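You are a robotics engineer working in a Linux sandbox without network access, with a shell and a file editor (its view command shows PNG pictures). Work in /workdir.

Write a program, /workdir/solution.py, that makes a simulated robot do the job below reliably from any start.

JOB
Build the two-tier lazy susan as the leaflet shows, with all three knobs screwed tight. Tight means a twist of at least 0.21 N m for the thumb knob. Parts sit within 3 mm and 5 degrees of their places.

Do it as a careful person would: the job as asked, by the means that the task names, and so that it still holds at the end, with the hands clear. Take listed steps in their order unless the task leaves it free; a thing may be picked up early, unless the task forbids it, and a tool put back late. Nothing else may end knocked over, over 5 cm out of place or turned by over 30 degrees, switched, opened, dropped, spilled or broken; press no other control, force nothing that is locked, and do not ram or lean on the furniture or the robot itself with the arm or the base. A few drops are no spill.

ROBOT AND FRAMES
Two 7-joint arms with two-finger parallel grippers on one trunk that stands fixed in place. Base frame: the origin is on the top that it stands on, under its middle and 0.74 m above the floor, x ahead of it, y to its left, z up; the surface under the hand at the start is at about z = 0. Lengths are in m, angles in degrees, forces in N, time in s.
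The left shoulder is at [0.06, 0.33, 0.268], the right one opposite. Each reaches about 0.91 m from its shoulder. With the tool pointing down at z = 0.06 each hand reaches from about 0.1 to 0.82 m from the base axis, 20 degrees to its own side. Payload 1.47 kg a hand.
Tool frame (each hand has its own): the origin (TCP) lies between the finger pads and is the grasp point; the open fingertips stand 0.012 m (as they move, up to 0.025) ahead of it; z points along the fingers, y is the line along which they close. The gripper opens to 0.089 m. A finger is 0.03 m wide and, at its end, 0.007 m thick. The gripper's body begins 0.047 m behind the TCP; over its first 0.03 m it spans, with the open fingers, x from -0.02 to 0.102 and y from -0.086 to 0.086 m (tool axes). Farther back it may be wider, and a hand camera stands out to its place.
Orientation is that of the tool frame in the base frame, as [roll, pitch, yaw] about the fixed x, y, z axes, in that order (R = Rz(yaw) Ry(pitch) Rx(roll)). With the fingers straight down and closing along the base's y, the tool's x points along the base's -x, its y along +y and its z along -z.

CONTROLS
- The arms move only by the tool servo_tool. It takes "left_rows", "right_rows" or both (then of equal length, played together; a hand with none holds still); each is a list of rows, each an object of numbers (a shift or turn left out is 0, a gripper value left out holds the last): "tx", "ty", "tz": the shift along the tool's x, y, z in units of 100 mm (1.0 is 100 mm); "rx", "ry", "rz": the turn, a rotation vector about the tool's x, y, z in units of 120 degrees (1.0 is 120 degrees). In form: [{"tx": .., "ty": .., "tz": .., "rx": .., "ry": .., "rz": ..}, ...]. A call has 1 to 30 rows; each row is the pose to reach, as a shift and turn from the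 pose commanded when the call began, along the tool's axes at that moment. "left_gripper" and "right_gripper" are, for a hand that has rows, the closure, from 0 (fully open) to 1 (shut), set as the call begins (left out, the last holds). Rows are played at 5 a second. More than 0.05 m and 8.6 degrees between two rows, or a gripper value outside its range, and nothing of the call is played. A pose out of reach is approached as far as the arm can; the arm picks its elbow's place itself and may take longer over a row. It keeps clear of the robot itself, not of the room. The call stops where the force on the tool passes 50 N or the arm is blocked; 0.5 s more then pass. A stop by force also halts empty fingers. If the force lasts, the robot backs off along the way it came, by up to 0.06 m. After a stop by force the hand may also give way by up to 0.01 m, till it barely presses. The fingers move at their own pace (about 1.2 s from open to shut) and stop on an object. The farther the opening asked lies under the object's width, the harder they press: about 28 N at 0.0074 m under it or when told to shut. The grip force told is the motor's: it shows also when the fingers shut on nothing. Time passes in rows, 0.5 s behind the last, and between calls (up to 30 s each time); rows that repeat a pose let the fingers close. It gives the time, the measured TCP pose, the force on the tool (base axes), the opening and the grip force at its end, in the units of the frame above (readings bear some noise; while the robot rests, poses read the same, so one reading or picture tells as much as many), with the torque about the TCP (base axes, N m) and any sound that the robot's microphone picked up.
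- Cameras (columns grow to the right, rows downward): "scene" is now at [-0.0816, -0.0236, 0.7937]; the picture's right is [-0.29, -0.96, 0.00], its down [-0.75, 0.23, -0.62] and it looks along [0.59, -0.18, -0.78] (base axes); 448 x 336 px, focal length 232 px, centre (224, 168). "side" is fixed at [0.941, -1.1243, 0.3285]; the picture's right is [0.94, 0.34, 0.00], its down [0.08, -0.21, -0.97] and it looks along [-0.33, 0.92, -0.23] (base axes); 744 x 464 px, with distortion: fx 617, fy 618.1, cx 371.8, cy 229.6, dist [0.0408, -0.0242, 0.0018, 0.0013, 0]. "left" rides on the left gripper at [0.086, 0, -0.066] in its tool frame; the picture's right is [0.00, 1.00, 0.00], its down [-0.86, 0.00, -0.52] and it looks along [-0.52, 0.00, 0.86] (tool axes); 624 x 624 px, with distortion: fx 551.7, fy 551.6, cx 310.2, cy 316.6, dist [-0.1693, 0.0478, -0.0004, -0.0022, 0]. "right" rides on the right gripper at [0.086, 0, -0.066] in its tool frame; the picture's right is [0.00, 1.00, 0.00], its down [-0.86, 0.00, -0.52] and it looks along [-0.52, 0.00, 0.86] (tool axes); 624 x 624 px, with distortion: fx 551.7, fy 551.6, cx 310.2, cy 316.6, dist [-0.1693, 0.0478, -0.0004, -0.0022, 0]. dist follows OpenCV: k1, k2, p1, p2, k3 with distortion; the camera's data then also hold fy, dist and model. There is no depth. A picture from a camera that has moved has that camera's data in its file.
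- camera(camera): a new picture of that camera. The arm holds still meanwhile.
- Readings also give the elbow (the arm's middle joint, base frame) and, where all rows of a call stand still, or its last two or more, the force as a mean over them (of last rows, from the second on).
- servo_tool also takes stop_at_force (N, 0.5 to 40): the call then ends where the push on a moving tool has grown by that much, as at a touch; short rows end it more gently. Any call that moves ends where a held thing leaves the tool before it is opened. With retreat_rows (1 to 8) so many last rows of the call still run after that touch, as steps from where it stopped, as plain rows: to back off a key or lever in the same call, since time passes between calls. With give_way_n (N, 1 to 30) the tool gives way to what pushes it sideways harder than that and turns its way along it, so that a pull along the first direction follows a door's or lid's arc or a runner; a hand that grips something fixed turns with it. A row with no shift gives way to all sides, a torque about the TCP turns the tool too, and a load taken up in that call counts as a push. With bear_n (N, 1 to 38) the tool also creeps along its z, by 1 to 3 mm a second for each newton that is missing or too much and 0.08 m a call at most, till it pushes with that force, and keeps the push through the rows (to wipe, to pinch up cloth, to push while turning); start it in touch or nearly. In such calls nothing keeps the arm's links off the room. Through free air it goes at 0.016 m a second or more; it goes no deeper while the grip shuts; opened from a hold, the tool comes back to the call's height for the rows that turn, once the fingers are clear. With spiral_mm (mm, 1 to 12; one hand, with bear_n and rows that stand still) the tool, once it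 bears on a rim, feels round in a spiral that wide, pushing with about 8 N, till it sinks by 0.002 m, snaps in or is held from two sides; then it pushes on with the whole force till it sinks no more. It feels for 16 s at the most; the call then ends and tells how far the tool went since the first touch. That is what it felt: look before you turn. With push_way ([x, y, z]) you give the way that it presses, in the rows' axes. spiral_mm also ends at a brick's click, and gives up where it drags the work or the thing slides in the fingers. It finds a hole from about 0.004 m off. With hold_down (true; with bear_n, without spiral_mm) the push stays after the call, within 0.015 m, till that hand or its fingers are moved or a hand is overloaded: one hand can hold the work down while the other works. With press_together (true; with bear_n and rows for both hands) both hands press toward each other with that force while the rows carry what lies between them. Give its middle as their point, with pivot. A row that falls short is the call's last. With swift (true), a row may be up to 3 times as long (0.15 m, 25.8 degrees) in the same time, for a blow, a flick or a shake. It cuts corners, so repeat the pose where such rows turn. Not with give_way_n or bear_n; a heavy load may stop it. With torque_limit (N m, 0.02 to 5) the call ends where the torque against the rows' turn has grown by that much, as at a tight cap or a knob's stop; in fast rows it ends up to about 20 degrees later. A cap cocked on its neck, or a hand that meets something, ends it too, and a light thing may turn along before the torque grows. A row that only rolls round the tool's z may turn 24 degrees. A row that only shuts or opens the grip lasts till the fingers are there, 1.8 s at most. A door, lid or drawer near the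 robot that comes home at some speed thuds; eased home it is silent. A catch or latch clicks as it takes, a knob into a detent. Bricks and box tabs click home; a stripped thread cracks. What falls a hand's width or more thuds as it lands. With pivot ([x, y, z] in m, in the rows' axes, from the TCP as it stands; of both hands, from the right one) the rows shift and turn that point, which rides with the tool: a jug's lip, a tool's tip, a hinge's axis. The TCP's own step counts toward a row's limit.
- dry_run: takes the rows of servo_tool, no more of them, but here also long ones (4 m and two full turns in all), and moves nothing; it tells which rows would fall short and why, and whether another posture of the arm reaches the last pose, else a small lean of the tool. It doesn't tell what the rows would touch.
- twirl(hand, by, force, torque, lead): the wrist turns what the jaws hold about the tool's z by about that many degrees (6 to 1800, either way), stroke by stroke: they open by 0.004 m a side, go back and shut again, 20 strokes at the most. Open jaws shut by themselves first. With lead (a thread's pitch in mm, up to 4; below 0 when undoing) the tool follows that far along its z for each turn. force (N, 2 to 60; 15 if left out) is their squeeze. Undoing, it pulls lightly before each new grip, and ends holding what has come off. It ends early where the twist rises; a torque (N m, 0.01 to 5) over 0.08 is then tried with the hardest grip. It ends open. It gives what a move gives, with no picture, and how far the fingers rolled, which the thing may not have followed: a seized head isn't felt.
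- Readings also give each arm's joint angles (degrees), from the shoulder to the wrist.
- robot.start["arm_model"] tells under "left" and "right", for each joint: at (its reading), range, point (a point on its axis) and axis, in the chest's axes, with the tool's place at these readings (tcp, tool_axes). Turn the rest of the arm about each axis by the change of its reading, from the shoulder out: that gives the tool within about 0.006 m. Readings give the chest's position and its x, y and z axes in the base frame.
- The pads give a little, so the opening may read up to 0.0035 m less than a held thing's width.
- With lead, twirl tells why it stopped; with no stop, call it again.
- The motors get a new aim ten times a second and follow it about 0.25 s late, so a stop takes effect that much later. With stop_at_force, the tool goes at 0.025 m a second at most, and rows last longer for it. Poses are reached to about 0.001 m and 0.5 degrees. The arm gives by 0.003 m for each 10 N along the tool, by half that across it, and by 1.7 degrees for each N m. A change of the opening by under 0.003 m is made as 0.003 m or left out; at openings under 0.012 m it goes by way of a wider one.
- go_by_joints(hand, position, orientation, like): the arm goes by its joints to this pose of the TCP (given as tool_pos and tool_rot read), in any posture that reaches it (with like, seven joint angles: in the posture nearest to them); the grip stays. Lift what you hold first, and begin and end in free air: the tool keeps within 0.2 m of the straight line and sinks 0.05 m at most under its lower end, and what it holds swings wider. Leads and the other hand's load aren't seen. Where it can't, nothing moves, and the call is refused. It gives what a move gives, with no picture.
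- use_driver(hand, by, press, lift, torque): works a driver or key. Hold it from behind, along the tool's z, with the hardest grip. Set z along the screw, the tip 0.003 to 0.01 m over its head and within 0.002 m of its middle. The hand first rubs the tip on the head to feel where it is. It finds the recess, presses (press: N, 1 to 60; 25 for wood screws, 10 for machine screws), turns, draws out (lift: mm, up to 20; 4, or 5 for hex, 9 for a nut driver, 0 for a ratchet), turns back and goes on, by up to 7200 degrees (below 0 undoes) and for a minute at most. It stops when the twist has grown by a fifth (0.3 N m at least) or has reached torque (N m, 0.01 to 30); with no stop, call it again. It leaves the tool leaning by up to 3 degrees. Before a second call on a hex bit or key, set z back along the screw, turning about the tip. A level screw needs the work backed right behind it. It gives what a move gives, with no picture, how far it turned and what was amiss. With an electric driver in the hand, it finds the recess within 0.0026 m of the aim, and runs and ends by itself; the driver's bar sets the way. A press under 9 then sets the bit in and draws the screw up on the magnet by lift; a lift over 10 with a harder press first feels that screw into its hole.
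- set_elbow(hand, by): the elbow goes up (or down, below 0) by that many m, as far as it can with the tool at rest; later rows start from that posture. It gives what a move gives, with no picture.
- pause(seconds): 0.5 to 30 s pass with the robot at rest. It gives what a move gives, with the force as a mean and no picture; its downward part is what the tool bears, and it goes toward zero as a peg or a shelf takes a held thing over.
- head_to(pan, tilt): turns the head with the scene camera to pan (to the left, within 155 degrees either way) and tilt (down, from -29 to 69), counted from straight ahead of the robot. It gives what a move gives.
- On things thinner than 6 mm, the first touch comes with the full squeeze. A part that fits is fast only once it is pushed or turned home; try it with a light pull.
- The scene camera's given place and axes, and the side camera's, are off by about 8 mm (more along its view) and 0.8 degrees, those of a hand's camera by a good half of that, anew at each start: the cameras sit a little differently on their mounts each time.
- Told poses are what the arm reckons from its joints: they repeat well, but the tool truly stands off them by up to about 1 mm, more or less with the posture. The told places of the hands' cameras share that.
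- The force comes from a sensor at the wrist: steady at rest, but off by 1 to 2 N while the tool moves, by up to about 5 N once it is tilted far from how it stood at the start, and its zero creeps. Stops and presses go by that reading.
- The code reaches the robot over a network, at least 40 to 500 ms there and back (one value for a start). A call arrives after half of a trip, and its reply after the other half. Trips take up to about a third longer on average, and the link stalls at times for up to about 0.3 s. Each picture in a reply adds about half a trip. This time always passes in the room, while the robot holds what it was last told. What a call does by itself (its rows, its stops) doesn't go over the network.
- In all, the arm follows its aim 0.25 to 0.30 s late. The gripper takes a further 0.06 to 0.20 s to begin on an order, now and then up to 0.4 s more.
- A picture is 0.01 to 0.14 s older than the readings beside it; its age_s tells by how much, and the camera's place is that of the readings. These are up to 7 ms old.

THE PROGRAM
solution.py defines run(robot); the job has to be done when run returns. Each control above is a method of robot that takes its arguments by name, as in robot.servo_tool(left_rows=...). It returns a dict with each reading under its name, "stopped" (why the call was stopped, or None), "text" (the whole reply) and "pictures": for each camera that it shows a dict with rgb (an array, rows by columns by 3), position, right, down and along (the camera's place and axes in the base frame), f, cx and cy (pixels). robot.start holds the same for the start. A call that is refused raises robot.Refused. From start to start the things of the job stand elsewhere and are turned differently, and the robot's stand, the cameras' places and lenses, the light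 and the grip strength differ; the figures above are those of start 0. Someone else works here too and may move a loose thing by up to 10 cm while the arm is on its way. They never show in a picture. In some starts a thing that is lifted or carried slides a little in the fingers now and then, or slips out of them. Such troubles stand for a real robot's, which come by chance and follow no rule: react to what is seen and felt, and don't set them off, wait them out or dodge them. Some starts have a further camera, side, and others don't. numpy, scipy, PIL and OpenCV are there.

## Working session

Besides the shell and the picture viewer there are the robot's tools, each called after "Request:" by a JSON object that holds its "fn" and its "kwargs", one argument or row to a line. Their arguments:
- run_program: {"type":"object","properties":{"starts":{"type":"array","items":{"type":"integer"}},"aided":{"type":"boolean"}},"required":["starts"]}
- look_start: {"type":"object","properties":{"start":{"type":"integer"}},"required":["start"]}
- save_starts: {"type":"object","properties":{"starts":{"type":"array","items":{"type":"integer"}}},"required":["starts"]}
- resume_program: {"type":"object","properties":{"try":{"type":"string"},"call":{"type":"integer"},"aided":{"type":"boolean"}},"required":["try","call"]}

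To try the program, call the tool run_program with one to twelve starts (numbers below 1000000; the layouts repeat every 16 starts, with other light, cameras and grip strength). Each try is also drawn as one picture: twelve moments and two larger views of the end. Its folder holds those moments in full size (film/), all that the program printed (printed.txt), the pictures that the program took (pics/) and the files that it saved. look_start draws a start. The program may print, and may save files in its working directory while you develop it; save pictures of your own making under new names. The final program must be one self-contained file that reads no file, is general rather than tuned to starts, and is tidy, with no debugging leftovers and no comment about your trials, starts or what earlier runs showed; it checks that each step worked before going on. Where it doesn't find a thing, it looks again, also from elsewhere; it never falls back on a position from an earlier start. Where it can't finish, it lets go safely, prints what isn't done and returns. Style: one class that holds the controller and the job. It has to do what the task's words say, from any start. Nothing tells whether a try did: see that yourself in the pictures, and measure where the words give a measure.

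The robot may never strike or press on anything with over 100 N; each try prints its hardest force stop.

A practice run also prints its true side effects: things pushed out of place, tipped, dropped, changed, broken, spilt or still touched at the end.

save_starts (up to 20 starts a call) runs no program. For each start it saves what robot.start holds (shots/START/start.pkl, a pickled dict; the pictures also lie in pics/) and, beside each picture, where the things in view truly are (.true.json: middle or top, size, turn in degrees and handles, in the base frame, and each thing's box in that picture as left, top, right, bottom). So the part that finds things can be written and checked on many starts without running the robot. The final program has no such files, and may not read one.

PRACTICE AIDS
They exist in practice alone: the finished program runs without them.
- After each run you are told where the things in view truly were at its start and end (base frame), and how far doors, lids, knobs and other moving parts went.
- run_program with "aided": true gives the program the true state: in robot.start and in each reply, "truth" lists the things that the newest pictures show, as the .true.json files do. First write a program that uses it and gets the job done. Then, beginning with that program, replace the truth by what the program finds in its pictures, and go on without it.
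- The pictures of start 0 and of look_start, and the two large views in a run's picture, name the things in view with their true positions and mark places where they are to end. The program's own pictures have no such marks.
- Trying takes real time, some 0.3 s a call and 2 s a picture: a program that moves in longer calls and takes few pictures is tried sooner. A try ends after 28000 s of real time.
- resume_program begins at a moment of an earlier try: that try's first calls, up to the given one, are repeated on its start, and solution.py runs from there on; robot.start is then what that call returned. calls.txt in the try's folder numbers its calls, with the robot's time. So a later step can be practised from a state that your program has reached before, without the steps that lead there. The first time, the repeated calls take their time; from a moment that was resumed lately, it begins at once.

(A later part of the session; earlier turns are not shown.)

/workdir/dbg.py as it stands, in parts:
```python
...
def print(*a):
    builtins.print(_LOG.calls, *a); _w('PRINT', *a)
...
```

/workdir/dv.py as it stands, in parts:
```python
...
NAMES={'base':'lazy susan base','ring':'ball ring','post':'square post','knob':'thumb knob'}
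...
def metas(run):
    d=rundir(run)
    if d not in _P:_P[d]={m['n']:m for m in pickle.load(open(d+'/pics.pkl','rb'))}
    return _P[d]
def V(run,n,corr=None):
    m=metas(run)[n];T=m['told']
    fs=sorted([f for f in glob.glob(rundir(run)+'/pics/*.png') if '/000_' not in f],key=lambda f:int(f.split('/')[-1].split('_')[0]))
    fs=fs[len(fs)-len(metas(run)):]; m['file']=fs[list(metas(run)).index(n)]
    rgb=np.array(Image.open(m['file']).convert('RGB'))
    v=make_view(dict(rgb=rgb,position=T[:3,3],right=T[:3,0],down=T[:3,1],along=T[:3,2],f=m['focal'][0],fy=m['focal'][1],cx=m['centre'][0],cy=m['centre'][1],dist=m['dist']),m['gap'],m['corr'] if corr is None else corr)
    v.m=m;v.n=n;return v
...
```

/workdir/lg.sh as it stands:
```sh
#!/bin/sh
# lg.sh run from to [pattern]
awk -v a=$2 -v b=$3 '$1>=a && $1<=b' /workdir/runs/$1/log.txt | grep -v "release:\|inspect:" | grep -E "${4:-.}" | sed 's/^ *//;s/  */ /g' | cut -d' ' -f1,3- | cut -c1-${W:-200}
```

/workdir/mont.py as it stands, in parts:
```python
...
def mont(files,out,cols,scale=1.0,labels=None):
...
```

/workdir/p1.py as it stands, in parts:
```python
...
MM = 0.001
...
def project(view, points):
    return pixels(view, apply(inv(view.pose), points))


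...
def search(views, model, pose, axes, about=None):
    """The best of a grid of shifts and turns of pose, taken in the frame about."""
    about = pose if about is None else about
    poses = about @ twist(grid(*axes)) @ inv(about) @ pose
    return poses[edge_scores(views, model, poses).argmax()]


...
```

```bash
cd /workdir; cat mont.py; W=230 ./lg.sh 012_start3 380 900 "PRINT|screw|turn_c|take_stock|cpu"
```

```text
import sys
from PIL import Image, ImageDraw
def mont(files,out,cols,scale=1.0,labels=None):
    ims=[Image.open(f).convert('RGB') if isinstance(f,str) else Image.fromarray(f) for f in files]
    ims=[i.resize((int(i.width*scale),int(i.height*scale)),Image.LANCZOS) for i in ims]
    w=max(i.width for i in ims);h=max(i.height for i in ims)
    M=Image.new('RGB',(w*cols,h*((len(ims)+cols-1)//cols)))
    d=ImageDraw.Draw(M)
    for k,i in enumerate(ims):
        M.paste(i,((k%cols)*w,(k//cols)*h))
        t=labels[k] if labels else (files[k][-32:] if isinstance(files[k],str) else str(k))
        d.text(((k%cols)*w+2,(k//cols)*h+2),t,fill=(255,0,0))
    M.save(out)
if __name__=='__main__':
    mont(sys.argv[4:],sys.argv[1],int(sys.argv[2]),float(sys.argv[3]))
389 PRINT Setback: no loose knob was seen
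414 take_stock [v394 v396 v398 v400 v402 v406 v408 v410 v412 v414] => None axis (478.7 -58.5 0.5 y32.7 t0.0) {ring:[] lower tier:[] post:[] upper tier:[] knob:[(663.0 393.6 8.4 y0.0 t0.0)]} 
457 PRINT Setback: no loose knob was seen
482 take_stock [v462 v464 v466 v468 v470 v474 v476 v478 v480 v482] => None axis (478.4 -59.1 0.3 y32.4 t0.0) {ring:[] lower tier:[] post:[] upper tier:[] knob:[(481.7 -127.3 178.1 y180.0 t180.0)]} 
492 PRINT Setback: the knob isn't where it was
517 take_stock [v497 v499 v501 v503 v505 v509 v511 v513 v515 v517] => None axis (477.9 -59.6 0.6 y33.5 t0.0) {ring:[] lower tier:[] post:[] upper tier:[] knob:[(483.5 -126.6 139.9 y0.0 t0.0)]} 
547 screw: 0
552 PRINT Setback: a knob isn't on its stud
577 take_stock [v557 v559 v561 v563 v565 v569 v571 v573 v575 v577] => None axis (478.4 -59.6 0.3 y32.7 t0.0) {ring:[] lower tier:[] post:[] upper tier:[] knob:[]} 
577 screw: 0
582 PRINT Setback: a knob isn't on its stud
607 take_stock [v587 v589 v591 v593 v595 v599 v601 v603 v605 v607] => None axis (477.8 -60.1 0.8 y33.7 t0.0) {ring:[] lower tier:[] post:[] upper tier:[] knob:[]} 
607 screw: 0
666 screw => [0 0.15 0.2 0.24 0.28] 
666 screw: 1
741 screw => [0 0.08 0.08 0.14 0.18 0.23 0.25 0.27 0.32] 
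741 screw: 2
796 screw => [0 0.08 0.06 0.1 0.11 0.17 0.21 0.24 0.29] 
797 PRINT The lazy susan is built.
797 cpu 87.60408585
```

```bash
cd /workdir && W=170 ./lg.sh 012_start7 345 560 "PRINT|pick|set_as|put_down|take_stock|held_pose|lower_load" | head -70
```

```text
352 held_pose v352 knob (-6.4 -0.0 21.1 y-101.7 t38.2) => [(-6.4 -0.0 20.8 y-101.7 t38.1) 0.6751] world (500.5 318.5 51.6 y-2.7 t90.0)T<500.0 304.0 34.0 y155.0 t94> 
352 put_down: (500.0 318.0 23.0 y-0.0 t90.0)
354 held_pose v354 knob (-6.4 -0.0 20.8 y-101.7 t38.1) => [(-6.4 -0.0 20.8 y-101.7 t38.1) 0.6957] world (499.9 318.2 47.4 y-0.2 t90.0)T<500.0 304.0 30.0 y158.0 t94> 
356 lower_load (500.0 318.0 13.0 y-0.0 t90.0) 0.016 => 0.01014 
358 set_aside: knob (500.2 318.9 23.1 y0.2 t89.9) (500.2 318.9 23.1 y0.2 t89.9)
358 pick: Plan[8.7 left knob at (500.2 318.9 23.1 y0.2 t89.9) tool (504.2 331.2 38.0 y-71.4 t126.4) -> (500.0 318.0 23.0 y-0.0 t90.0) tool (504.0 330.2 37.9 y-71.7 t126.5
370 held_pose v370 knob (-5.2 -0.0 19.0 y-102.2 t38.1) => [(-5.2 0.3 20.0 y-102.2 t38.1) 0.6851] world (503.7 325.8 51.1 y-8.1 t90.0)T<501.0 312.0 34.0 y155.0 t93> 
370 put_down: (500.0 318.0 23.0 y-0.0 t90.0)
372 held_pose v372 knob (-5.2 0.3 20.0 y-102.2 t38.1) => [(-5.2 0.3 20.0 y-102.2 t38.2) 0.6604] world (499.7 317.8 48.4 y0.3 t90.0)T<500.0 304.0 31.0 y163.0 t93> 
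374 lower_load (500.0 318.0 13.0 y-0.0 t90.0) 0.016 => 0.01015 
376 PRINT Setback: the knob can't be brought to its place
401 take_stock [v381 v383 v385 v387 v389 v393 v395 v397 v399 v401] => None axis (415.5 -44.6 0.3 y29.1 t0.0) {ring:[] lower tier:[] post:[] upper tier:[] knob:[(500.1 318
412 pick: Plan[2.3 left knob at (500.2 300.4 1.3 y0.0 t0.0) tool (500.2 300.4 35.1 y-60.0 t180.0) -> (414.3 -110.4 136.2 y13.9 t0.0) tool (414.3 -110.4 169.9 y-46.1 t180.
415 PRINT Setback: the knob isn't where it was
440 take_stock [v420 v422 v424 v426 v428 v432 v434 v436 v438 v440] => None axis (415.6 -44.4 0.2 y28.9 t0.0) {ring:[] lower tier:[] post:[] upper tier:[] knob:[(500.4 319
451 pick: Plan[2.5 left knob at (501.1 300.5 3.5 y0.0 t0.0) tool (501.1 300.5 37.2 y-75.0 t180.0) -> (359.3 -9.9 136.2 y28.3 t0.0) tool (359.3 -9.9 169.9 y-46.7 t180.0)]
454 PRINT Setback: the knob isn't where it was
479 take_stock [v459 v461 v463 v465 v467 v471 v473 v475 v477 v479] => None axis (415.5 -44.5 0.2 y28.3 t0.0) {ring:[] lower tier:[] post:[] upper tier:[] knob:[(500.5 319
490 pick: Plan[2.5 left knob at (501.2 299.0 -0.8 y0.0 t0.0) tool (501.2 299.0 33.0 y-75.0 t180.0) -> (413.7 -110.5 136.0 y28.2 t0.0) tool (413.7 -110.5 169.7 y-46.8 t180
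493 PRINT Setback: the knob isn't where it was
518 take_stock [v498 v500 v502 v504 v506 v510 v512 v514 v516 v518] => None axis (415.7 -44.5 -0.0 y28.2 t0.0) {ring:[] lower tier:[] post:[] upper tier:[] knob:[(500.1 31
523 set_aside: knob (500.1 318.4 23.7 y112.7 t90.0) (500.1 318.4 23.7 y112.7 t90.0)
523 pick: Plan[9.1 left knob at (500.1 318.4 23.7 y112.7 t90.0) tool (504.0 330.6 38.5 y-71.5 t126.5) -> (500.0 278.0 23.0 y-87.6 t90.0) tool (504.0 290.2 37.9 y-71.7 t12
536 held_pose v536 knob (-7.0 -0.0 22.2 y-161.2 t38.1) => [(-7.0 0.1 22.6 y-161.2 t38.1) 0.1871] world (499.4 316.7 50.2 y93.7 t90.3)T<499.0 309.0 33.0 y153.0 t94> 
536 PRINT Setback: the knob can't be made out in the fingers
```

```bash
cd /workdir; W=250 ./lg.sh 012_start7 200 345 "PRINT|pick|set_as|put_down|held_pose.*knob|lower_load" | tail -24;  W=250 ./lg.sh 012_start7 536 700 "PRINT|pick|set_as|put_down|held_pose.*knob|lower_load|screw" | head -30
```

```text
273 held_pose v273 knob (0.0 0.1 33.9 y0.3 t179.8) => [(-0.0 0.1 34.0 y0.3 t179.8) 0.5516] world (357.9 -10.1 156.6 y-45.8 t0.3)T<358.0 -9.0 157.0 y-137.0 t0> 
275 held_pose v275 knob (-0.0 0.1 34.0 y0.3 t179.8) => [(-0.6 0.1 33.9 y0.3 t177.9) 0.6398] world (357.5 -10.0 145.0 y-46.2 t1.7)T<358.0 -10.0 145.0 y-137.0 t0> 
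277 held_pose v277 knob (-0.6 0.1 33.9 y0.3 t177.9) => [(-0.6 0.1 34.0 y0.3 t177.9) 0.6456] world (358.6 -11.0 144.9 y-45.9 t0.3)T<359.0 -10.0 145.0 y-137.0 t2> 
279 lower_load (358.1 -10.8 136.0 y-45.9 t0.0) 0.008 => -0.0004798 
286 set_aside: knob (667.6 361.9 30.7 y180.0 t180.0) (667.6 361.9 30.7 y180.0 t180.0)
286 pick: Plan[7.5 left knob at (667.6 361.9 30.7 y180.0 t180.0) tool (671.6 376.8 42.9 y75.0 t142.0) -> (500.0 318.0 23.0 y-0.0 t90.0) tool (504.0 330.2 37.9 y-71.7 t126.5)]
298 held_pose v298 knob (-4.8 0.0 19.4 y-101.7 t38.1) => [(-4.8 0.2 17.7 y-101.7 t38.1) 0.6151] world (668.6 362.9 59.7 y180.0 t179.9)T<668.0 362.0 28.0 y-107.0 t180> 
298 put_down: (500.0 318.0 23.0 y-0.0 t90.0)
300 held_pose v300 knob (-4.8 0.2 17.7 y-101.7 t38.1) => [(-4.8 0.2 18.6 y-101.7 t38.2) 0.5621] world (499.6 317.4 47.7 y0.0 t89.8)T<499.0 303.0 29.0 y-180.0 t90> 
302 lower_load (500.0 318.0 13.0 y-0.0 t90.0) 0.016 => 0.01122 
304 set_aside: knob (499.8 318.9 24.2 y0.0 t89.8) (499.8 318.9 24.2 y0.0 t89.8)
304 pick: Plan[8.7 left knob at (499.8 318.9 24.2 y0.0 t89.8) tool (503.7 331.2 39.0 y-71.5 t126.3) -> (500.0 318.0 23.0 y-0.0 t90.0) tool (504.0 330.2 37.9 y-71.7 t126.5)]
316 held_pose v316 knob (-6.3 -0.0 21.0 y-101.9 t38.0) => [(-6.3 -0.0 20.7 y-101.9 t38.0) 0.6987] world (498.7 316.1 51.4 y-0.5 t90.2)T<498.0 302.0 34.0 y157.0 t94> 
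316 put_down: (500.0 318.0 23.0 y-0.0 t90.0)
318 held_pose v318 knob (-6.3 -0.0 20.7 y-101.9 t38.0) => [(-6.3 -0.0 20.7 y-101.9 t38.0) 0.685] world (500.1 317.7 48.1 y-0.3 t89.7)T<500.0 304.0 30.0 y160.0 t93> 
320 lower_load (500.0 318.0 13.0 y-0.0 t90.0) 0.016 => 0.01032 
322 set_aside: knob (500.1 319.8 23.3 y-0.1 t90.2) (500.1 319.8 23.3 y-0.1 t90.2)
322 pick: Plan[8.7 left knob at (500.1 319.8 23.3 y-0.1 t90.2) tool (504.1 331.9 38.2 y-72.1 t126.7) -> (500.0 318.0 23.0 y-0.0 t90.0) tool (504.0 330.2 37.9 y-71.7 t126.5)]
334 held_pose v334 knob (-5.3 0.1 19.1 y-102.2 t38.1) => [(-5.3 0.6 19.6 y-102.2 t38.1) 0.5692] world (500.5 318.1 51.7 y-0.9 t90.2)T<500.0 304.0 34.0 y159.0 t93> 
334 put_down: (500.0 318.0 23.0 y-0.0 t90.0)
336 held_pose v336 knob (-5.3 0.6 19.6 y-102.2 t38.1) => [(-5.3 0.8 19.6 y-102.2 t38.1) 0.5887] world (499.4 317.7 48.0 y-0.2 t89.7)T<500.0 304.0 30.0 y163.0 t93> 
338 lower_load (500.0 318.0 13.0 y-0.0 t90.0) 0.016 => 0.0103 
340 set_aside: knob (500.2 320.1 23.3 y0.0 t90.2) (500.2 320.1 23.3 y0.0 t90.2)
340 pick: Plan[8.7 left knob at (500.2 320.1 23.3 y0.0 t90.2) tool (504.1 332.2 38.2 y-71.9 t126.7) -> (500.0 318.0 23.0 y-0.0 t90.0) tool (504.0 330.2 37.9 y-71.7 t126.5)]
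536 held_pose v536 knob (-7.0 -0.0 22.2 y-161.2 t38.1) => [(-7.0 0.1 22.6 y-161.2 t38.1) 0.1871] world (499.4 316.7 50.2 y93.7 t90.3)T<499.0 309.0 33.0 y153.0 t94> 
536 PRINT Setback: the knob can't be made out in the fingers
568 set_aside: knob (500.3 324.3 18.3 y-89.3 t85.0) (500.3 324.3 18.3 y-89.3 t85.0)
568 pick: Plan[9.2 left knob at (500.3 324.3 18.3 y-89.3 t85.0) tool (503.5 289.2 36.7 y72.1 t131.4) -> (560.0 320.0 9.0 y-165.0 t0.0) tool (575.8 320.0 45.5 y-0.0 t142.0)]
581 held_pose v581 knob (8.5 0.1 40.1 y161.3 t142.1) => [(9.3 0.1 40.3 y160.9 t140.1) 0.6767] world (500.3 326.2 51.8 y66.2 t90.6)T<500.0 311.0 34.0 y148.0 t94> 
581 put_down: (560.0 320.0 9.0 y-165.0 t0.0)
583 held_pose v583 knob (9.3 0.1 40.3 y160.9 t140.1) => [(9.3 0.1 40.6 y160.9 t140.2) 0.5669] world (559.0 319.3 33.5 y-165.0 t0.1)T<559.0 320.0 33.0 y-172.0 t3> 
585 lower_load (560.0 320.0 -1.0 y-165.0 t0.0) 0.016 => 0.01061 
592 pick: Plan[0.0 left knob at (560.8 320.3 9.6 y-165.0 t0.1) tool (560.7 320.3 43.4 y-0.0 t179.9) -> (413.5 -110.5 136.5 y148.3 t0.0) tool (413.5 -110.5 170.3 y-46.7 t180.0)]
604 held_pose v604 knob (0.4 0.1 33.3 y164.7 t179.9) => [(-0.2 -0.0 33.2 y164.6 t178.0) 0.5805] world (560.6 319.3 37.2 y-165.0 t2.1)T<561.0 320.0 37.0 y-171.0 t0> 
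606 held_pose v606 knob (-0.2 -0.0 33.2 y164.6 t178.0) => [(-0.2 -0.0 33.2 y164.6 t178.0) 0.6275] world (414.9 -110.0 158.4 y148.5 t0.1)T<415.0 -110.0 158.0 y142.0 t2> 
606 PRINT Setback: the upper tier isn't where it was
644 pick: Plan[0.0 left knob at (561.8 318.8 8.5 y0.0 t0.0) tool (561.8 318.8 42.3 y0.0 t180.0) -> (478.1 -26.5 136.3 y-42.1 t0.0) tool (478.1 -26.5 170.1 y-42.1 t180.0)]
656 held_pose v656 knob (0.1 0.2 34.4 y-0.2 t179.6) => [(0.1 0.2 34.1 y-0.2 t179.7) 0.5972] world (561.9 318.0 35.9 y0.0 t0.1)T<562.0 319.0 37.0 y-171.0 t0> 
658 held_pose v658 knob (0.1 0.2 34.1 y-0.2 t179.7) => [(0.1 0.2 34.3 y-0.2 t179.6) 0.5716] world (478.7 -26.7 156.6 y-41.9 t0.4)T<479.0 -26.0 157.0 y147.0 t0> 
660 held_pose v660 knob (0.1 0.2 34.3 y-0.2 t179.6) => [(0.1 0.1 34.2 y-0.2 t179.6) 0.5981] world (477.5 -24.2 145.8 y-41.0 t0.2)T<478.0 -24.0 147.0 y148.0 t0> 
662 lower_load (477.7 -24.7 136.3 y-40.8 t0.0) 0.008 => -0.0008217 
669 PRINT Setback: no loose knob was seen
699 screw: 0
```

```bash
cd /workdir && W=210 ./lg.sh 012_start4 0 700 "PRINT|pick|set_as|put_down|EXTRA" | head -24; grep -n "left the tool" -B1 runs/012_start*/moves.txt | cut -c1-260
```

```text
58 pick: Plan[0.3 left ring at (623.9 189.3 10.2 y0.1 t4.9) tool (609.3 144.7 40.0 y-15.0 t175.1) -> (552.0 -54.2 11.7 y-30.0 t0.0) tool (518.8 -87.5 41.2 y-45.0 t180.0)]
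71 PRINT Setback: a move was cut short: stopped in row 8 (left hand): the held thing left the tool; the commanded pose is now the measured one
101 pick: Plan[0.3 right ring at (609.2 80.3 5.9 y-0.0 t4.4) tool (632.0 37.5 32.9 y29.9 t175.6) -> (551.5 -52.3 12.6 y-0.0 t0.0) tool (575.0 -93.0 42.1 y30.0 t180.0)]
126 pick: Plan[0.4 right lower tier at (516.6 -391.0 11.2 y41.8 t0.3) tool (516.5 -390.9 41.7 y-3.2 t179.7) -> (551.6 -52.4 22.2 y135.0 t0.0) tool (551.6 -52.4 52.7 y90.0 t180.0)]
155 pick: Plan[0.0 right post at (622.9 -219.7 12.2 y3.9 t0.1) tool (623.2 -219.7 108.1 y3.9 t179.9) -> (505.3 -5.8 27.7 y45.3 t0.0) tool (505.3 -5.8 123.6 y45.3 t180.0)]
182 pick: Plan[0.0 right post at (642.5 -347.8 11.5 y4.8 t0.2) tool (642.8 -348.0 107.5 y4.8 t179.8) -> (616.1 -36.3 27.9 y14.1 t0.0) tool (616.1 -36.3 123.9 y14.1 t180.0)]
197 EXTRA {'heard': 'thud'}
197 PRINT Setback: a move was cut short: stopped in row 9 (right hand): the held thing left the tool; the commanded pose is now the measured one
227 pick: Plan[2.1 left post at (505.3 -5.3 13.7 y44.2 t0.5) tool (505.9 -5.7 109.6 y-45.8 t179.5) -> (533.3 -117.1 26.7 y73.2 t0.0) tool (533.3 -117.1 122.6 y-16.8 t180.0)]
254 PRINT Setback: no loose post was seen
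284 pick: Plan[2.2 right post at (532.2 -117.7 12.3 y73.9 t0.3) tool (532.5 -117.2 108.2 y-16.1 t179.7) -> (505.6 -5.4 28.1 y134.0 t0.0) tool (505.6 -5.4 124.0 y44.0 t180.0)]
311 PRINT Setback: no loose post was seen
341 PRINT Setback: no loose post was seen
371 pick: Plan[2.1 right post at (504.9 -5.9 12.7 y44.5 t0.5) tool (505.6 -6.5 108.7 y44.5 t179.5) -> (616.0 -36.6 27.7 y14.3 t0.0) tool (616.0 -36.6 123.6 y14.3 t180.0)]
398 PRINT Setback: no loose post was seen
428 PRINT Setback: no loose post was seen
458 pick: Plan[2.0 right post at (614.5 -37.4 14.6 y110.0 t0.2) tool (614.2 -37.2 110.5 y20.0 t179.8) -> (504.8 -6.0 27.8 y134.8 t0.0) tool (504.8 -6.0 123.7 y44.8 t180.0)]
485 PRINT Setback: no loose post was seen
515 pick: Plan[2.1 left post at (504.7 -6.4 13.0 y44.7 t0.7) tool (505.8 -6.4 108.9 y-45.3 t179.3) -> (533.8 -117.4 26.9 y73.7 t0.0) tool (533.8 -117.4 122.8 y-16.3 t180.0)]
542 PRINT Setback: no loose post was seen
545 PRINT Not done: fit each post; fit each upper tier; fit each knob; tighten knob 1; tighten knob 2; tighten knob 3
runs/012_start4/moves.txt-42-  69  174.4 servo l n8  pos [0.6115, 0.1441, 0.0657] rot [-179.8, -0.1, -15.1] F [0.3, -0.3, -0.8] M [0.02, 0.04, 0.01] gap 0.0175 gf 27.8 j [0, 34, 22, 100, -16, 49, 14]  
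runs/012_start4/moves.txt:43:  71  176.9 servo l n15  pos [0.564, 0.0262, 0.0762] rot [-179.3, -0.7, -30.3] F [0.3, 0.4, 0.2] M [-0.06, 0.04, 0.0] gap 0.0 gf 22.6 j [10, 35, 26, 98, -20, 50, 14] stopped in row 8 (left hand): the held thing left the tool; the c
--
runs/012_start4/moves.txt-125- 195  417.2 servo r n8  pos [0.6444, -0.3475, 0.1347] rot [179.9, 0.3, 6.1] F [-0.3, 0.5, -0.6] M [-0.08, -0.03, 0.01] gap 0.012 gf 28.0 j [21, 30, -27, 96, 16, 58, -18]  
runs/012_start4/moves.txt:126: 197  419.8 servo r n23  pos [0.6368, -0.2681, 0.2328] rot [179.9, 0.2, 8.2] F [-0.3, 0.5, -0.2] M [-0.08, -0.03, 0.01] gap 0.0 gf 22.9 j [27, 23, -26, 88, 10, 71, -9] stopped in row 9 (right hand): the held thing left the tool; t
```

```bash
cd /workdir && W=200 ./lg.sh 012_start0 385 700 "PRINT|pick|set_as|put_down|EXTRA" | head -14; W=200 ./lg.sh 012_start1 30 62 | tail -8
```

```text
405 PRINT Setback: no loose knob was seen
435 PRINT Setback: no loose knob was seen
465 PRINT Setback: no loose knob was seen
495 set_aside: knob (491.2 -198.7 115.3 y0.0 t0.0) (450.0 0.0 0.0 y0.0 t0.0)
495 PRINT Setback: no hand can take hold of the knob
525 PRINT Setback: no loose knob was seen
555 PRINT Setback: no loose knob was seen
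585 set_aside: knob (490.8 -198.9 161.5 y180.0 t180.0) (490.8 -198.9 161.5 y180.0 t180.0)
585 pick: Plan[7.2 right knob at (490.8 -198.9 161.5 y180.0 t180.0) tool (505.6 -194.9 173.7 y15.0 t142.0) -> (491.0 -375.6 23.0 y150.0 t90.0) tool (488.4 -388.1 37.9 y41.7 t126.5)]
598 put_down: (491.0 -375.6 23.0 y150.0 t90.0)
604 set_aside: knob (490.3 -376.4 23.6 y149.7 t89.9) (490.3 -376.4 23.6 y149.7 t89.9)
604 pick: Plan[8.2 right knob at (490.3 -376.4 23.6 y149.7 t89.9) tool (487.7 -389.0 38.5 y41.6 t126.4) -> (491.0 -395.6 23.0 y150.0 t90.0) tool (488.4 -408.1 37.9 y41.7 t126.5)]
616 put_down: (491.0 -395.6 23.0 y150.0 t90.0)
622 set_aside: knob (491.1 -396.3 22.5 y149.5 t89.7) (491.1 -396.3 22.5 y149.5 t89.7)
53 refit [v53] upper tier (473.8 553.8 6.5 y-1.4 t0.3) => (471.0 553.1 6.6 y-1.5 t0.2) T<473.0 552.0 9.0 y-91.0 t0> 
53 calibrate upper tier (473.8 553.8 6.5 y-1.4 t0.3) => 0.1023 (1.7 0.2 -2.8 y0.1 t0.1) 
53 take_stock [v17 v19 v21 v23 v25 v37 v39 v41 v43 v45] => None axis (499.2 559.8 -0.6 y0.0 t0.0) {ring:[(659.4 424.5 8.5 y0.0 t0.0)] lower tier:[(544.9 13.2 8.9 y18.9 t0.5)] post:[(681.7 -35.9 10.4 y
53 add: ring
58 refit [v56 v58] base (499.2 559.8 -0.6 y0.0 t0.0) 0.009 [] => None T<521.0 246.0 0.0 y-25.0 t0> 
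58 PRINT Setback: the base isn't where it was
58 let_go:
60 survey:
```

```bash
cd /workdir && for r in 011_start2 012_start0 012_start1 012_start3 012_start7 012_start10; do echo == $r; a=$(grep -n "pick: Plan.* upper tier" runs/$r/log.txt | head -1 | awk '{print $2}'); W=215 ./lg.sh $r $a $((a+40)) "pick.*upper|held_pose.*upper|lower_load|refit.*upper.*0.009" | sed -E 's/held_pose v[0-9]+ upper tier \([^)]*\)//; s/refit \[[^]]*\] upper tier//; s/\[ +\]//' ; done; grep -c . runs/012_start0/moves.txt
```

```text
== 011_start2
229 pick: Plan[0.2 left upper tier at (530.4 255.8 9.8 y30.5 t0.0) tool (464.8 189.1 39.8 y-44.5 t180.0) -> (530.6 -67.3 127.1 y59.1 t0.0) tool (505.1 -157.3 157.0 y-15.9 t180.0)]
241  => [(0.4 -93.0 32.7 y-74.7 t178.9) 0.7948] world (531.4 254.1 34.7 y30.4 t0.9)T<530.0 254.0 31.0 y60.0 t1> 
243  => [(0.4 -93.0 33.3 y-74.8 t178.7) 0.6716] world (530.8 -67.0 155.7 y59.0 t0.2)T<529.0 -67.0 153.0 y89.0 t1> 
245  => [(0.3 -93.0 33.4 y-74.8 t178.7) 0.704] world (530.8 -67.2 146.4 y59.3 t0.2)T<529.0 -68.0 145.0 y89.0 t1> 
247 lower_load (530.6 -67.3 127.1 y59.1 t0.0) 0.018 => -0.002609 
== 012_start0
221 pick: Plan[0.0 right upper tier at (483.2 202.7 10.3 y-0.9 t0.3) tool (548.2 135.3 40.1 y44.1 t179.7) -> (538.6 -165.0 126.6 y-43.8 t0.0) tool (540.6 -258.5 156.6 y1.2 t180.0)]
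233  => [(-0.2 -92.9 32.5 y44.9 t178.5) 0.7532] world (485.6 201.3 35.9 y-0.4 t1.7)T<485.0 202.0 31.0 y-91.0 t2> 
235  => [(-0.6 -93.3 33.1 y44.8 t178.8) 0.684] world (535.9 -164.5 155.3 y-43.6 t0.2)T<536.0 -165.0 154.0 y-134.0 t0> 
237  => [(-0.8 -93.4 33.4 y44.7 t178.8) 0.7384] world (538.5 -164.7 145.3 y-44.0 t0.1)T<538.0 -165.0 143.0 y-134.0 t1> 
239 lower_load (538.6 -165.0 126.6 y-43.8 t0.0) 0.018 => -0.00252 
246  (538.6 -165.0 126.6 y-43.8 t0.0) 0.009 [[0.0029 0 -0.0001011 0.0134 0 0.0665 -9.239e-05 0.001993] [0.0029 0 -0.000102 0.0134 0 -0.03333 0.05724 2.09] [0.0029 0 0.0001576 0.01366 0 -0
== 012_start1
278 pick: Plan[0.1 left upper tier at (473.0 552.3 9.6 y-1.5 t0.4) tool (470.6 459.0 40.1 y-1.5 t179.6) -> (520.5 246.0 126.6 y-16.1 t0.0) tool (494.6 156.2 156.6 y-16.1 t180.0)]
290  => [(-1.1 -92.9 32.0 y-0.8 t178.9) 0.806] world (471.4 551.6 36.0 y-0.8 t1.2)T<473.0 551.0 32.0 y-91.0 t1> 
292  => [(-1.0 -92.8 32.4 y-0.8 t178.9) 0.8345] world (519.7 245.2 154.5 y-16.1 t0.1)T<521.0 244.0 150.0 y-107.0 t1> 
294  => [(-0.9 -92.7 32.4 y-0.8 t178.8) 0.8409] world (520.6 246.2 145.6 y-16.0 t0.2)T<522.0 245.0 141.0 y-107.0 t1> 
296 lower_load (520.5 246.0 126.6 y-16.1 t0.0) 0.018 => -0.0002583 
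303  (520.5 246.0 126.6 y-16.1 t0.0) 0.009 [[0.0029 0 0.0008872 0.01439 0 0.06604 0.0002214 -0.01431] [0.0029 0 0.0001453 0.01365 0 -0.03289 0.05713 2.106] [0.0029 0 0.001849 0.01535 0 -0
== 012_start3
191 pick: Plan[0.3 right upper tier at (483.1 303.9 9.5 y25.0 t0.1) tool (398.3 264.4 39.3 y115.0 t179.9) -> (478.8 -58.2 126.7 y-75.1 t0.0) tool (454.7 32.2 156.7 y14.9 t180.0)]
203  => [(1.4 93.3 29.3 y89.7 t178.8) 0.7389] world (480.2 304.1 37.9 y26.3 t1.0)T<481.0 303.0 32.0 y55.0 t1> 
205  => [(-2.0 91.1 46.1 y90.2 t174.2) 0.5598] world (474.5 -56.4 140.0 y-75.6 t7.0)T<477.0 -57.0 135.0 y-48.0 t5> 
207  => [(-2.2 91.2 46.3 y90.4 t174.5) 0.5962] world (478.1 -57.7 145.1 y-75.3 t0.2)T<480.0 -56.0 145.0 y-48.0 t3> 
209 lower_load (478.8 -58.2 126.7 y-75.1 t0.0) 0.018 => 0.008525 
211  => [(-2.1 91.1 46.4 y90.5 t174.5) 0.5665] world (479.1 -58.4 145.8 y-75.1 t0.3)T<481.0 -57.0 145.0 y-48.0 t2> 
213 lower_load (478.8 -58.2 126.7 y-75.1 t0.0) 0.018 => 0.007431 
215  => [(-2.1 91.1 46.3 y90.5 t174.4) 0.595] world (478.7 -59.5 145.7 y-75.2 t0.2)T<480.0 -58.0 146.0 y-48.0 t2> 
217 lower_load (480.0 -57.8 126.7 y-75.1 t0.0) 0.018 => 0.007463 
219  => [(-2.3 91.1 46.3 y90.5 t174.3) 0.5944] world (479.3 -58.4 146.1 y-74.7 t0.2)T<481.0 -57.0 146.0 y-47.0 t2> 
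221 lower_load (477.5 -58.5 126.7 y-75.1 t0.0) 0.018 => 0.008503 
223  => [(-2.4 91.1 46.7 y90.6 t174.1) 0.5816] world (478.0 -59.3 145.5 y-75.3 t0.3)T<480.0 -58.0 145.0 y-48.0 t2> 
225 lower_load (479.1 -59.4 126.7 y-75.1 t0.0) 0.018 => 0.007513 
227  => [(-2.4 91.1 47.0 y90.5 t173.9) 0.5673] world (478.6 -59.3 145.2 y-75.3 t0.4)T<480.0 -58.0 145.0 y-48.0 t2> 
229 lower_load (478.4 -56.9 126.7 y-75.1 t0.0) 0.018 => 0.007419 
231  => [(-2.3 91.0 46.9 y90.6 t173.7) 0.5864] world (480.1 -58.5 145.8 y-74.8 t0.3)T<482.0 -57.0 145.0 y-47.0 t3> 
== 012_start7
203 pick: Plan[0.1 right upper tier at (440.8 302.3 10.1 y23.9 t0.1) tool (478.6 216.7 39.9 y23.9 t179.9) -> (413.8 -45.2 127.3 y29.9 t0.0) tool (460.3 -126.3 157.3 y29.9 t180.0)]
215  => [(-1.1 -92.6 33.8 y-1.0 t178.1) 0.8413] world (438.5 301.0 34.4 y24.7 t2.1)T<441.0 301.0 27.0 y54.0 t2> 
217  => [(-1.1 -92.5 34.3 y-1.1 t177.9) 0.8185] world (413.6 -45.3 155.9 y29.9 t0.2)T<415.0 -45.0 151.0 y59.0 t1> 
219  => [(-1.1 -92.5 34.4 y-1.2 t177.7) 0.818] world (413.5 -45.8 146.4 y30.0 t0.1)T<415.0 -45.0 142.0 y59.0 t1> 
221 lower_load (413.8 -45.2 127.3 y29.9 t0.0) 0.018 => -0.0005477 
228  (413.8 -45.2 127.3 y29.9 t0.0) 0.009 [[0.0029 0 0.001063 0.01456 0 0.06601 0.0003803 -0.006546] [0.0029 0 0.0004757 0.01398 0 -0.03284 0.05695 2.098] [0.0029 0 0.001819 0.01532 0 -0.
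== 012_start10
321 pick: Plan[0.1 left upper tier at (416.0 207.0 9.9 y-32.7 t0.7) tool (387.3 117.7 39.1 y-17.7 t179.3) -> (498.0 -89.2 126.7 y-76.0 t0.0) tool (416.2 -134.5 156.7 y-61.0 t180.0)]
333  => [(0.5 -93.4 28.4 y15.3 t179.4) 0.8707] world (416.0 205.6 38.6 y-32.9 t0.9)T<415.0 206.0 33.0 y-2.0 t1> 
335  => [(0.6 -93.3 28.4 y15.4 t179.4) 0.8768] world (498.1 -88.7 155.6 y-75.8 t0.2)T<497.0 -88.0 148.0 y-45.0 t2> 
337  => [(0.6 -93.2 28.3 y15.4 t179.3) 0.8754] world (498.0 -89.3 146.0 y-76.3 t0.2)T<497.0 -89.0 138.0 y-46.0 t2> 
339 lower_load (498.0 -89.2 126.7 y-76.0 t0.0) 0.018 => 0.001948 
346  (498.0 -89.2 126.7 y44.0 t0.0) 0.009 [[0.0029 0 -0.0002678 0.01323 0 0.06584 -0.0002703 0.006851] [0.0029 0 0.0009595 0.01446 0 -0.03289 0.05734 2.116] [0.0029 0 -0.002792 0.01071 0 
443
```

```bash
cd /workdir && cat > t5.py <<'E'
import re,numpy as np
from scipy.spatial.transform import Rotation as R
np.set_printoptions(precision=2,suppress=True)
def moves(run):
    o={}
    for l in open(f'/workdir/runs/{run}/moves.txt'):
        g=lambda k:np.array(eval(re.search(' '+k+r' (\[.*?\])',l).group(1)))
        o[int(l.split()[0])]=(g('pos'),R.from_euler('xyz',g('rot'),degrees=True).as_matrix(),g('F'),g('M'),'stopped' in l)
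    return o
if __name__=='__main__':
  for run,ns in (('011_start2',[247]),('012_start0',[239]),('012_start1',[296]),('012_start3',[209,213,217]),('012_start7',[221]),('012_start10',[339])):
    m=moves(run)
    for n in ns:
        a,b=m[n-1],m[n]; print(run,n,'dz',round((b[0][2]-a[0][2])*1e3,1),'F',b[1].T@a[2],b[1].T@b[2],'M',b[1].T@a[3],b[1].T@b[3],b[4])
E
python3 t5.py; W=150 ./lg.sh 012_start3 231 300 "lower_load|PRINT|pick" | head
```

```text
011_start2 247 dz -20.5 F [-0.19  0.08  1.  ] [-0.03 -0.13 -1.2 ] M [-0.12  0.03 -0.01] [-0.04  0.01 -0.02] False
012_start0 239 dz -22.1 F [-0.21  0.04  1.2 ] [-0.39 -0.04 -1.1 ] M [-0.13  0.05 -0.  ] [ 0.2   0.09 -0.  ] False
012_start1 296 dz -18.1 F [-0.01  0.03  1.5 ] [-0.2  -0.24  1.2 ] M [-0.13 -0.   -0.03] [-0.13  0.01 -0.03] True
012_start3 209 dz -9.1 F [0.24 0.38 1.15] [0.31 0.39 0.05] M [ 0.22 -0.04 -0.01] [ 0.17 -0.1  -0.  ] True
012_start3 213 dz -9.8 F [0.41 0.12 1.23] [ 0.22  0.39 -0.26] M [ 0.18 -0.08 -0.  ] [ 0.15 -0.1  -0.01] True
012_start3 217 dz -10.7 F [0.36 0.3  1.35] [ 0.42  0.47 -0.44] M [ 0.2  -0.05 -0.01] [ 0.13 -0.15 -0.01] True
012_start7 221 dz -18.5 F [0.18 0.28 1.6 ] [-0.1  -0.03  0.7 ] M [-0.12 -0.04 -0.  ] [-0.13 -0.01  0.01] True
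012_start10 339 dz -16.8 F [-0.55  0.75  2.19] [-0.76  0.73  0.99] M [-0.02  0.08 -0.  ] [ 0.04  0.05 -0.01] True
233 lower_load (481.3 -57.5 126.7 y-75.1 t0.0) 0.018 => 0.007438 
237 lower_load (476.3 -58.9 126.7 y-75.1 t0.0) 0.018 => 0.007263 
238 PRINT Setback: the upper tier didn't go into its place
270 pick: Plan[0.1 left upper tier at (482.3 304.7 9.3 y23.2 t0.1) tool (426.2 229.9 39.2 y-36.8 t179.9) -> (478.9 -57.3 126.3 y32.3 t0.0) tool (435.5
288 lower_load (478.9 -57.3 126.3 y32.3 t0.0) 0.018 => 0.0009721 
295 pick: Plan[0.0 left knob at (640.8 295.5 7.4 y0.0 t0.0) tool (640.8 295.5 41.1 y0.0 t180.0) -> (420.8 -28.1 136.8 y-42.5 t0.0) tool (420.8 -28.1 1
```

```bash
cd /workdir
cat >> dv.py <<'E'
def surveys(R):
    "lists of the ten scan views' numbers"
    ns=[n for n,m in metas(R).items() if 'scan' in m['by']]
    return [ns[i:i+10] for i in range(0,len(ns)-9,10)]
def corrs(R):
    return {m['hand']:m['corr'] for m in metas(R).values()}
def SV(R,ns):
    c=corrs(R);return [V(R,n,c[metas(R)[n]['hand']]) for n in ns]
def truths(vs,kind):
    o=[]
    for v in vs:
        for t in v.m['truth'] or []:
            if t['name']==NAMES.get(kind,kind):
                c=np.array(t.get('centre',t.get('top')))
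                if all(norm(c[:2]-p[:2]*MM)>0.004 for p in o): o.append(np.r_[c[:2]*1e3,t['foot_top_z'][0]*1e3,t.get('yaw',0),t.get('tilt',0)])
    return o
RUNS=['011_start2']+['012_start%d'%s for s in (0,1,3,4,7,10)]
E
cat > t6.py <<'E'
from dv import *
R='012_start4';ss=surveys(R);print([s[0] for s in ss]);vs=SV(R,ss[2]);print(truths(vs,'post'))
ims=[]
for v in vs:
    uv=project(v,np.array([[.607,-.272,.015]]))[0]
    if (uv>0).all() and (uv<624).all(): ims.append(cv2.resize(cv2.getRectSubPix(v.rgb,(240,240),tuple(map(float,uv))),None,fx=1.5,fy=1.5))
mont(ims,'v/a.png',4);print(cv2.__version__,hasattr(cv2,'createLineSegmentDetector'))
print([t for t in vs[2].m['truth'] if 'post' in t['name']][:2])
E
python3 t6.py; W=400 ./lg.sh 012_start1 53 53 take_stock;  W=900 ./lg.sh 012_start0 246 300 "refit.*tier|PRINT" | sed -E 's/\[\[.*\]\]//' | cut -c1-200
```

```text
[17, 76, 202, 259, 316, 346, 403, 433, 490]
[array([507.,  -6.,  26., 135.,   0.]), array([ 635., -276.,    9.,   97.,    9.]), array([ 607., -272.,    9., -145.,   90.])]
4.12.0 True
[{'name': 'square post', 'centre': [0.507, -0.006, 0.083], 'size': [0.012, 0.012, 0.114], 'yaw': 135.0, 'tilt': 0, 'foot_top_z': [0.026, 0.14]}, {'name': 'square post', 'centre': [0.635, -0.276, 0.066], 'size': [0.012, 0.012, 0.114], 'yaw': 97.0, 'tilt': 9, 'foot_top_z': [0.009, 0.123]}]
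53 take_stock [v17 v19 v21 v23 v25 v37 v39 v41 v43 v45] => None axis (499.2 559.8 -0.6 y0.0 t0.0) {ring:[(659.4 424.5 8.5 y0.0 t0.0)] lower tier:[(544.9 13.2 8.9 y18.9 t0.5)] post:[(681.7 -35.9 10.4 y-0.2 t0.1) (680.6 -101.1 10.8 y88.9 t0.2) (678.0 29.9 6.8 y4.6 t0.5)] upper tier:[(472.9 552.4 9.4 y-1.5 t0.3)] knob:[(612.2 650.0 52.2 y180.0 t180.0) (703.4 526.6 7.7 y0.0 t0.0) (688.8 327.8 0.6 y0.0
246 refit [v244 v246] upper tier (538.6 -165.0 126.6 y-43.8 t0.0) 0.009  => None T<539.0 -166.0 114.0 y-135.0 t8> 
246 refit [v244 v246] lower tier (538.6 -165.0 22.6 y-43.8 t0.0) 0.009  => None T<538.0 -164.0 22.0 y-14.0 t0> 
246 PRINT Setback: the lower tier isn't where it was
276 refit [v274 v276] upper tier (538.6 -165.0 126.6 y-43.8 t0.0) 0.009  => (539.5 -165.5 129.2 y-44.8 t1.5) T<539.0 -166.0 114.0 y-135.0 t8> 
290 PRINT Setback: the upper tier isn't where it was
```

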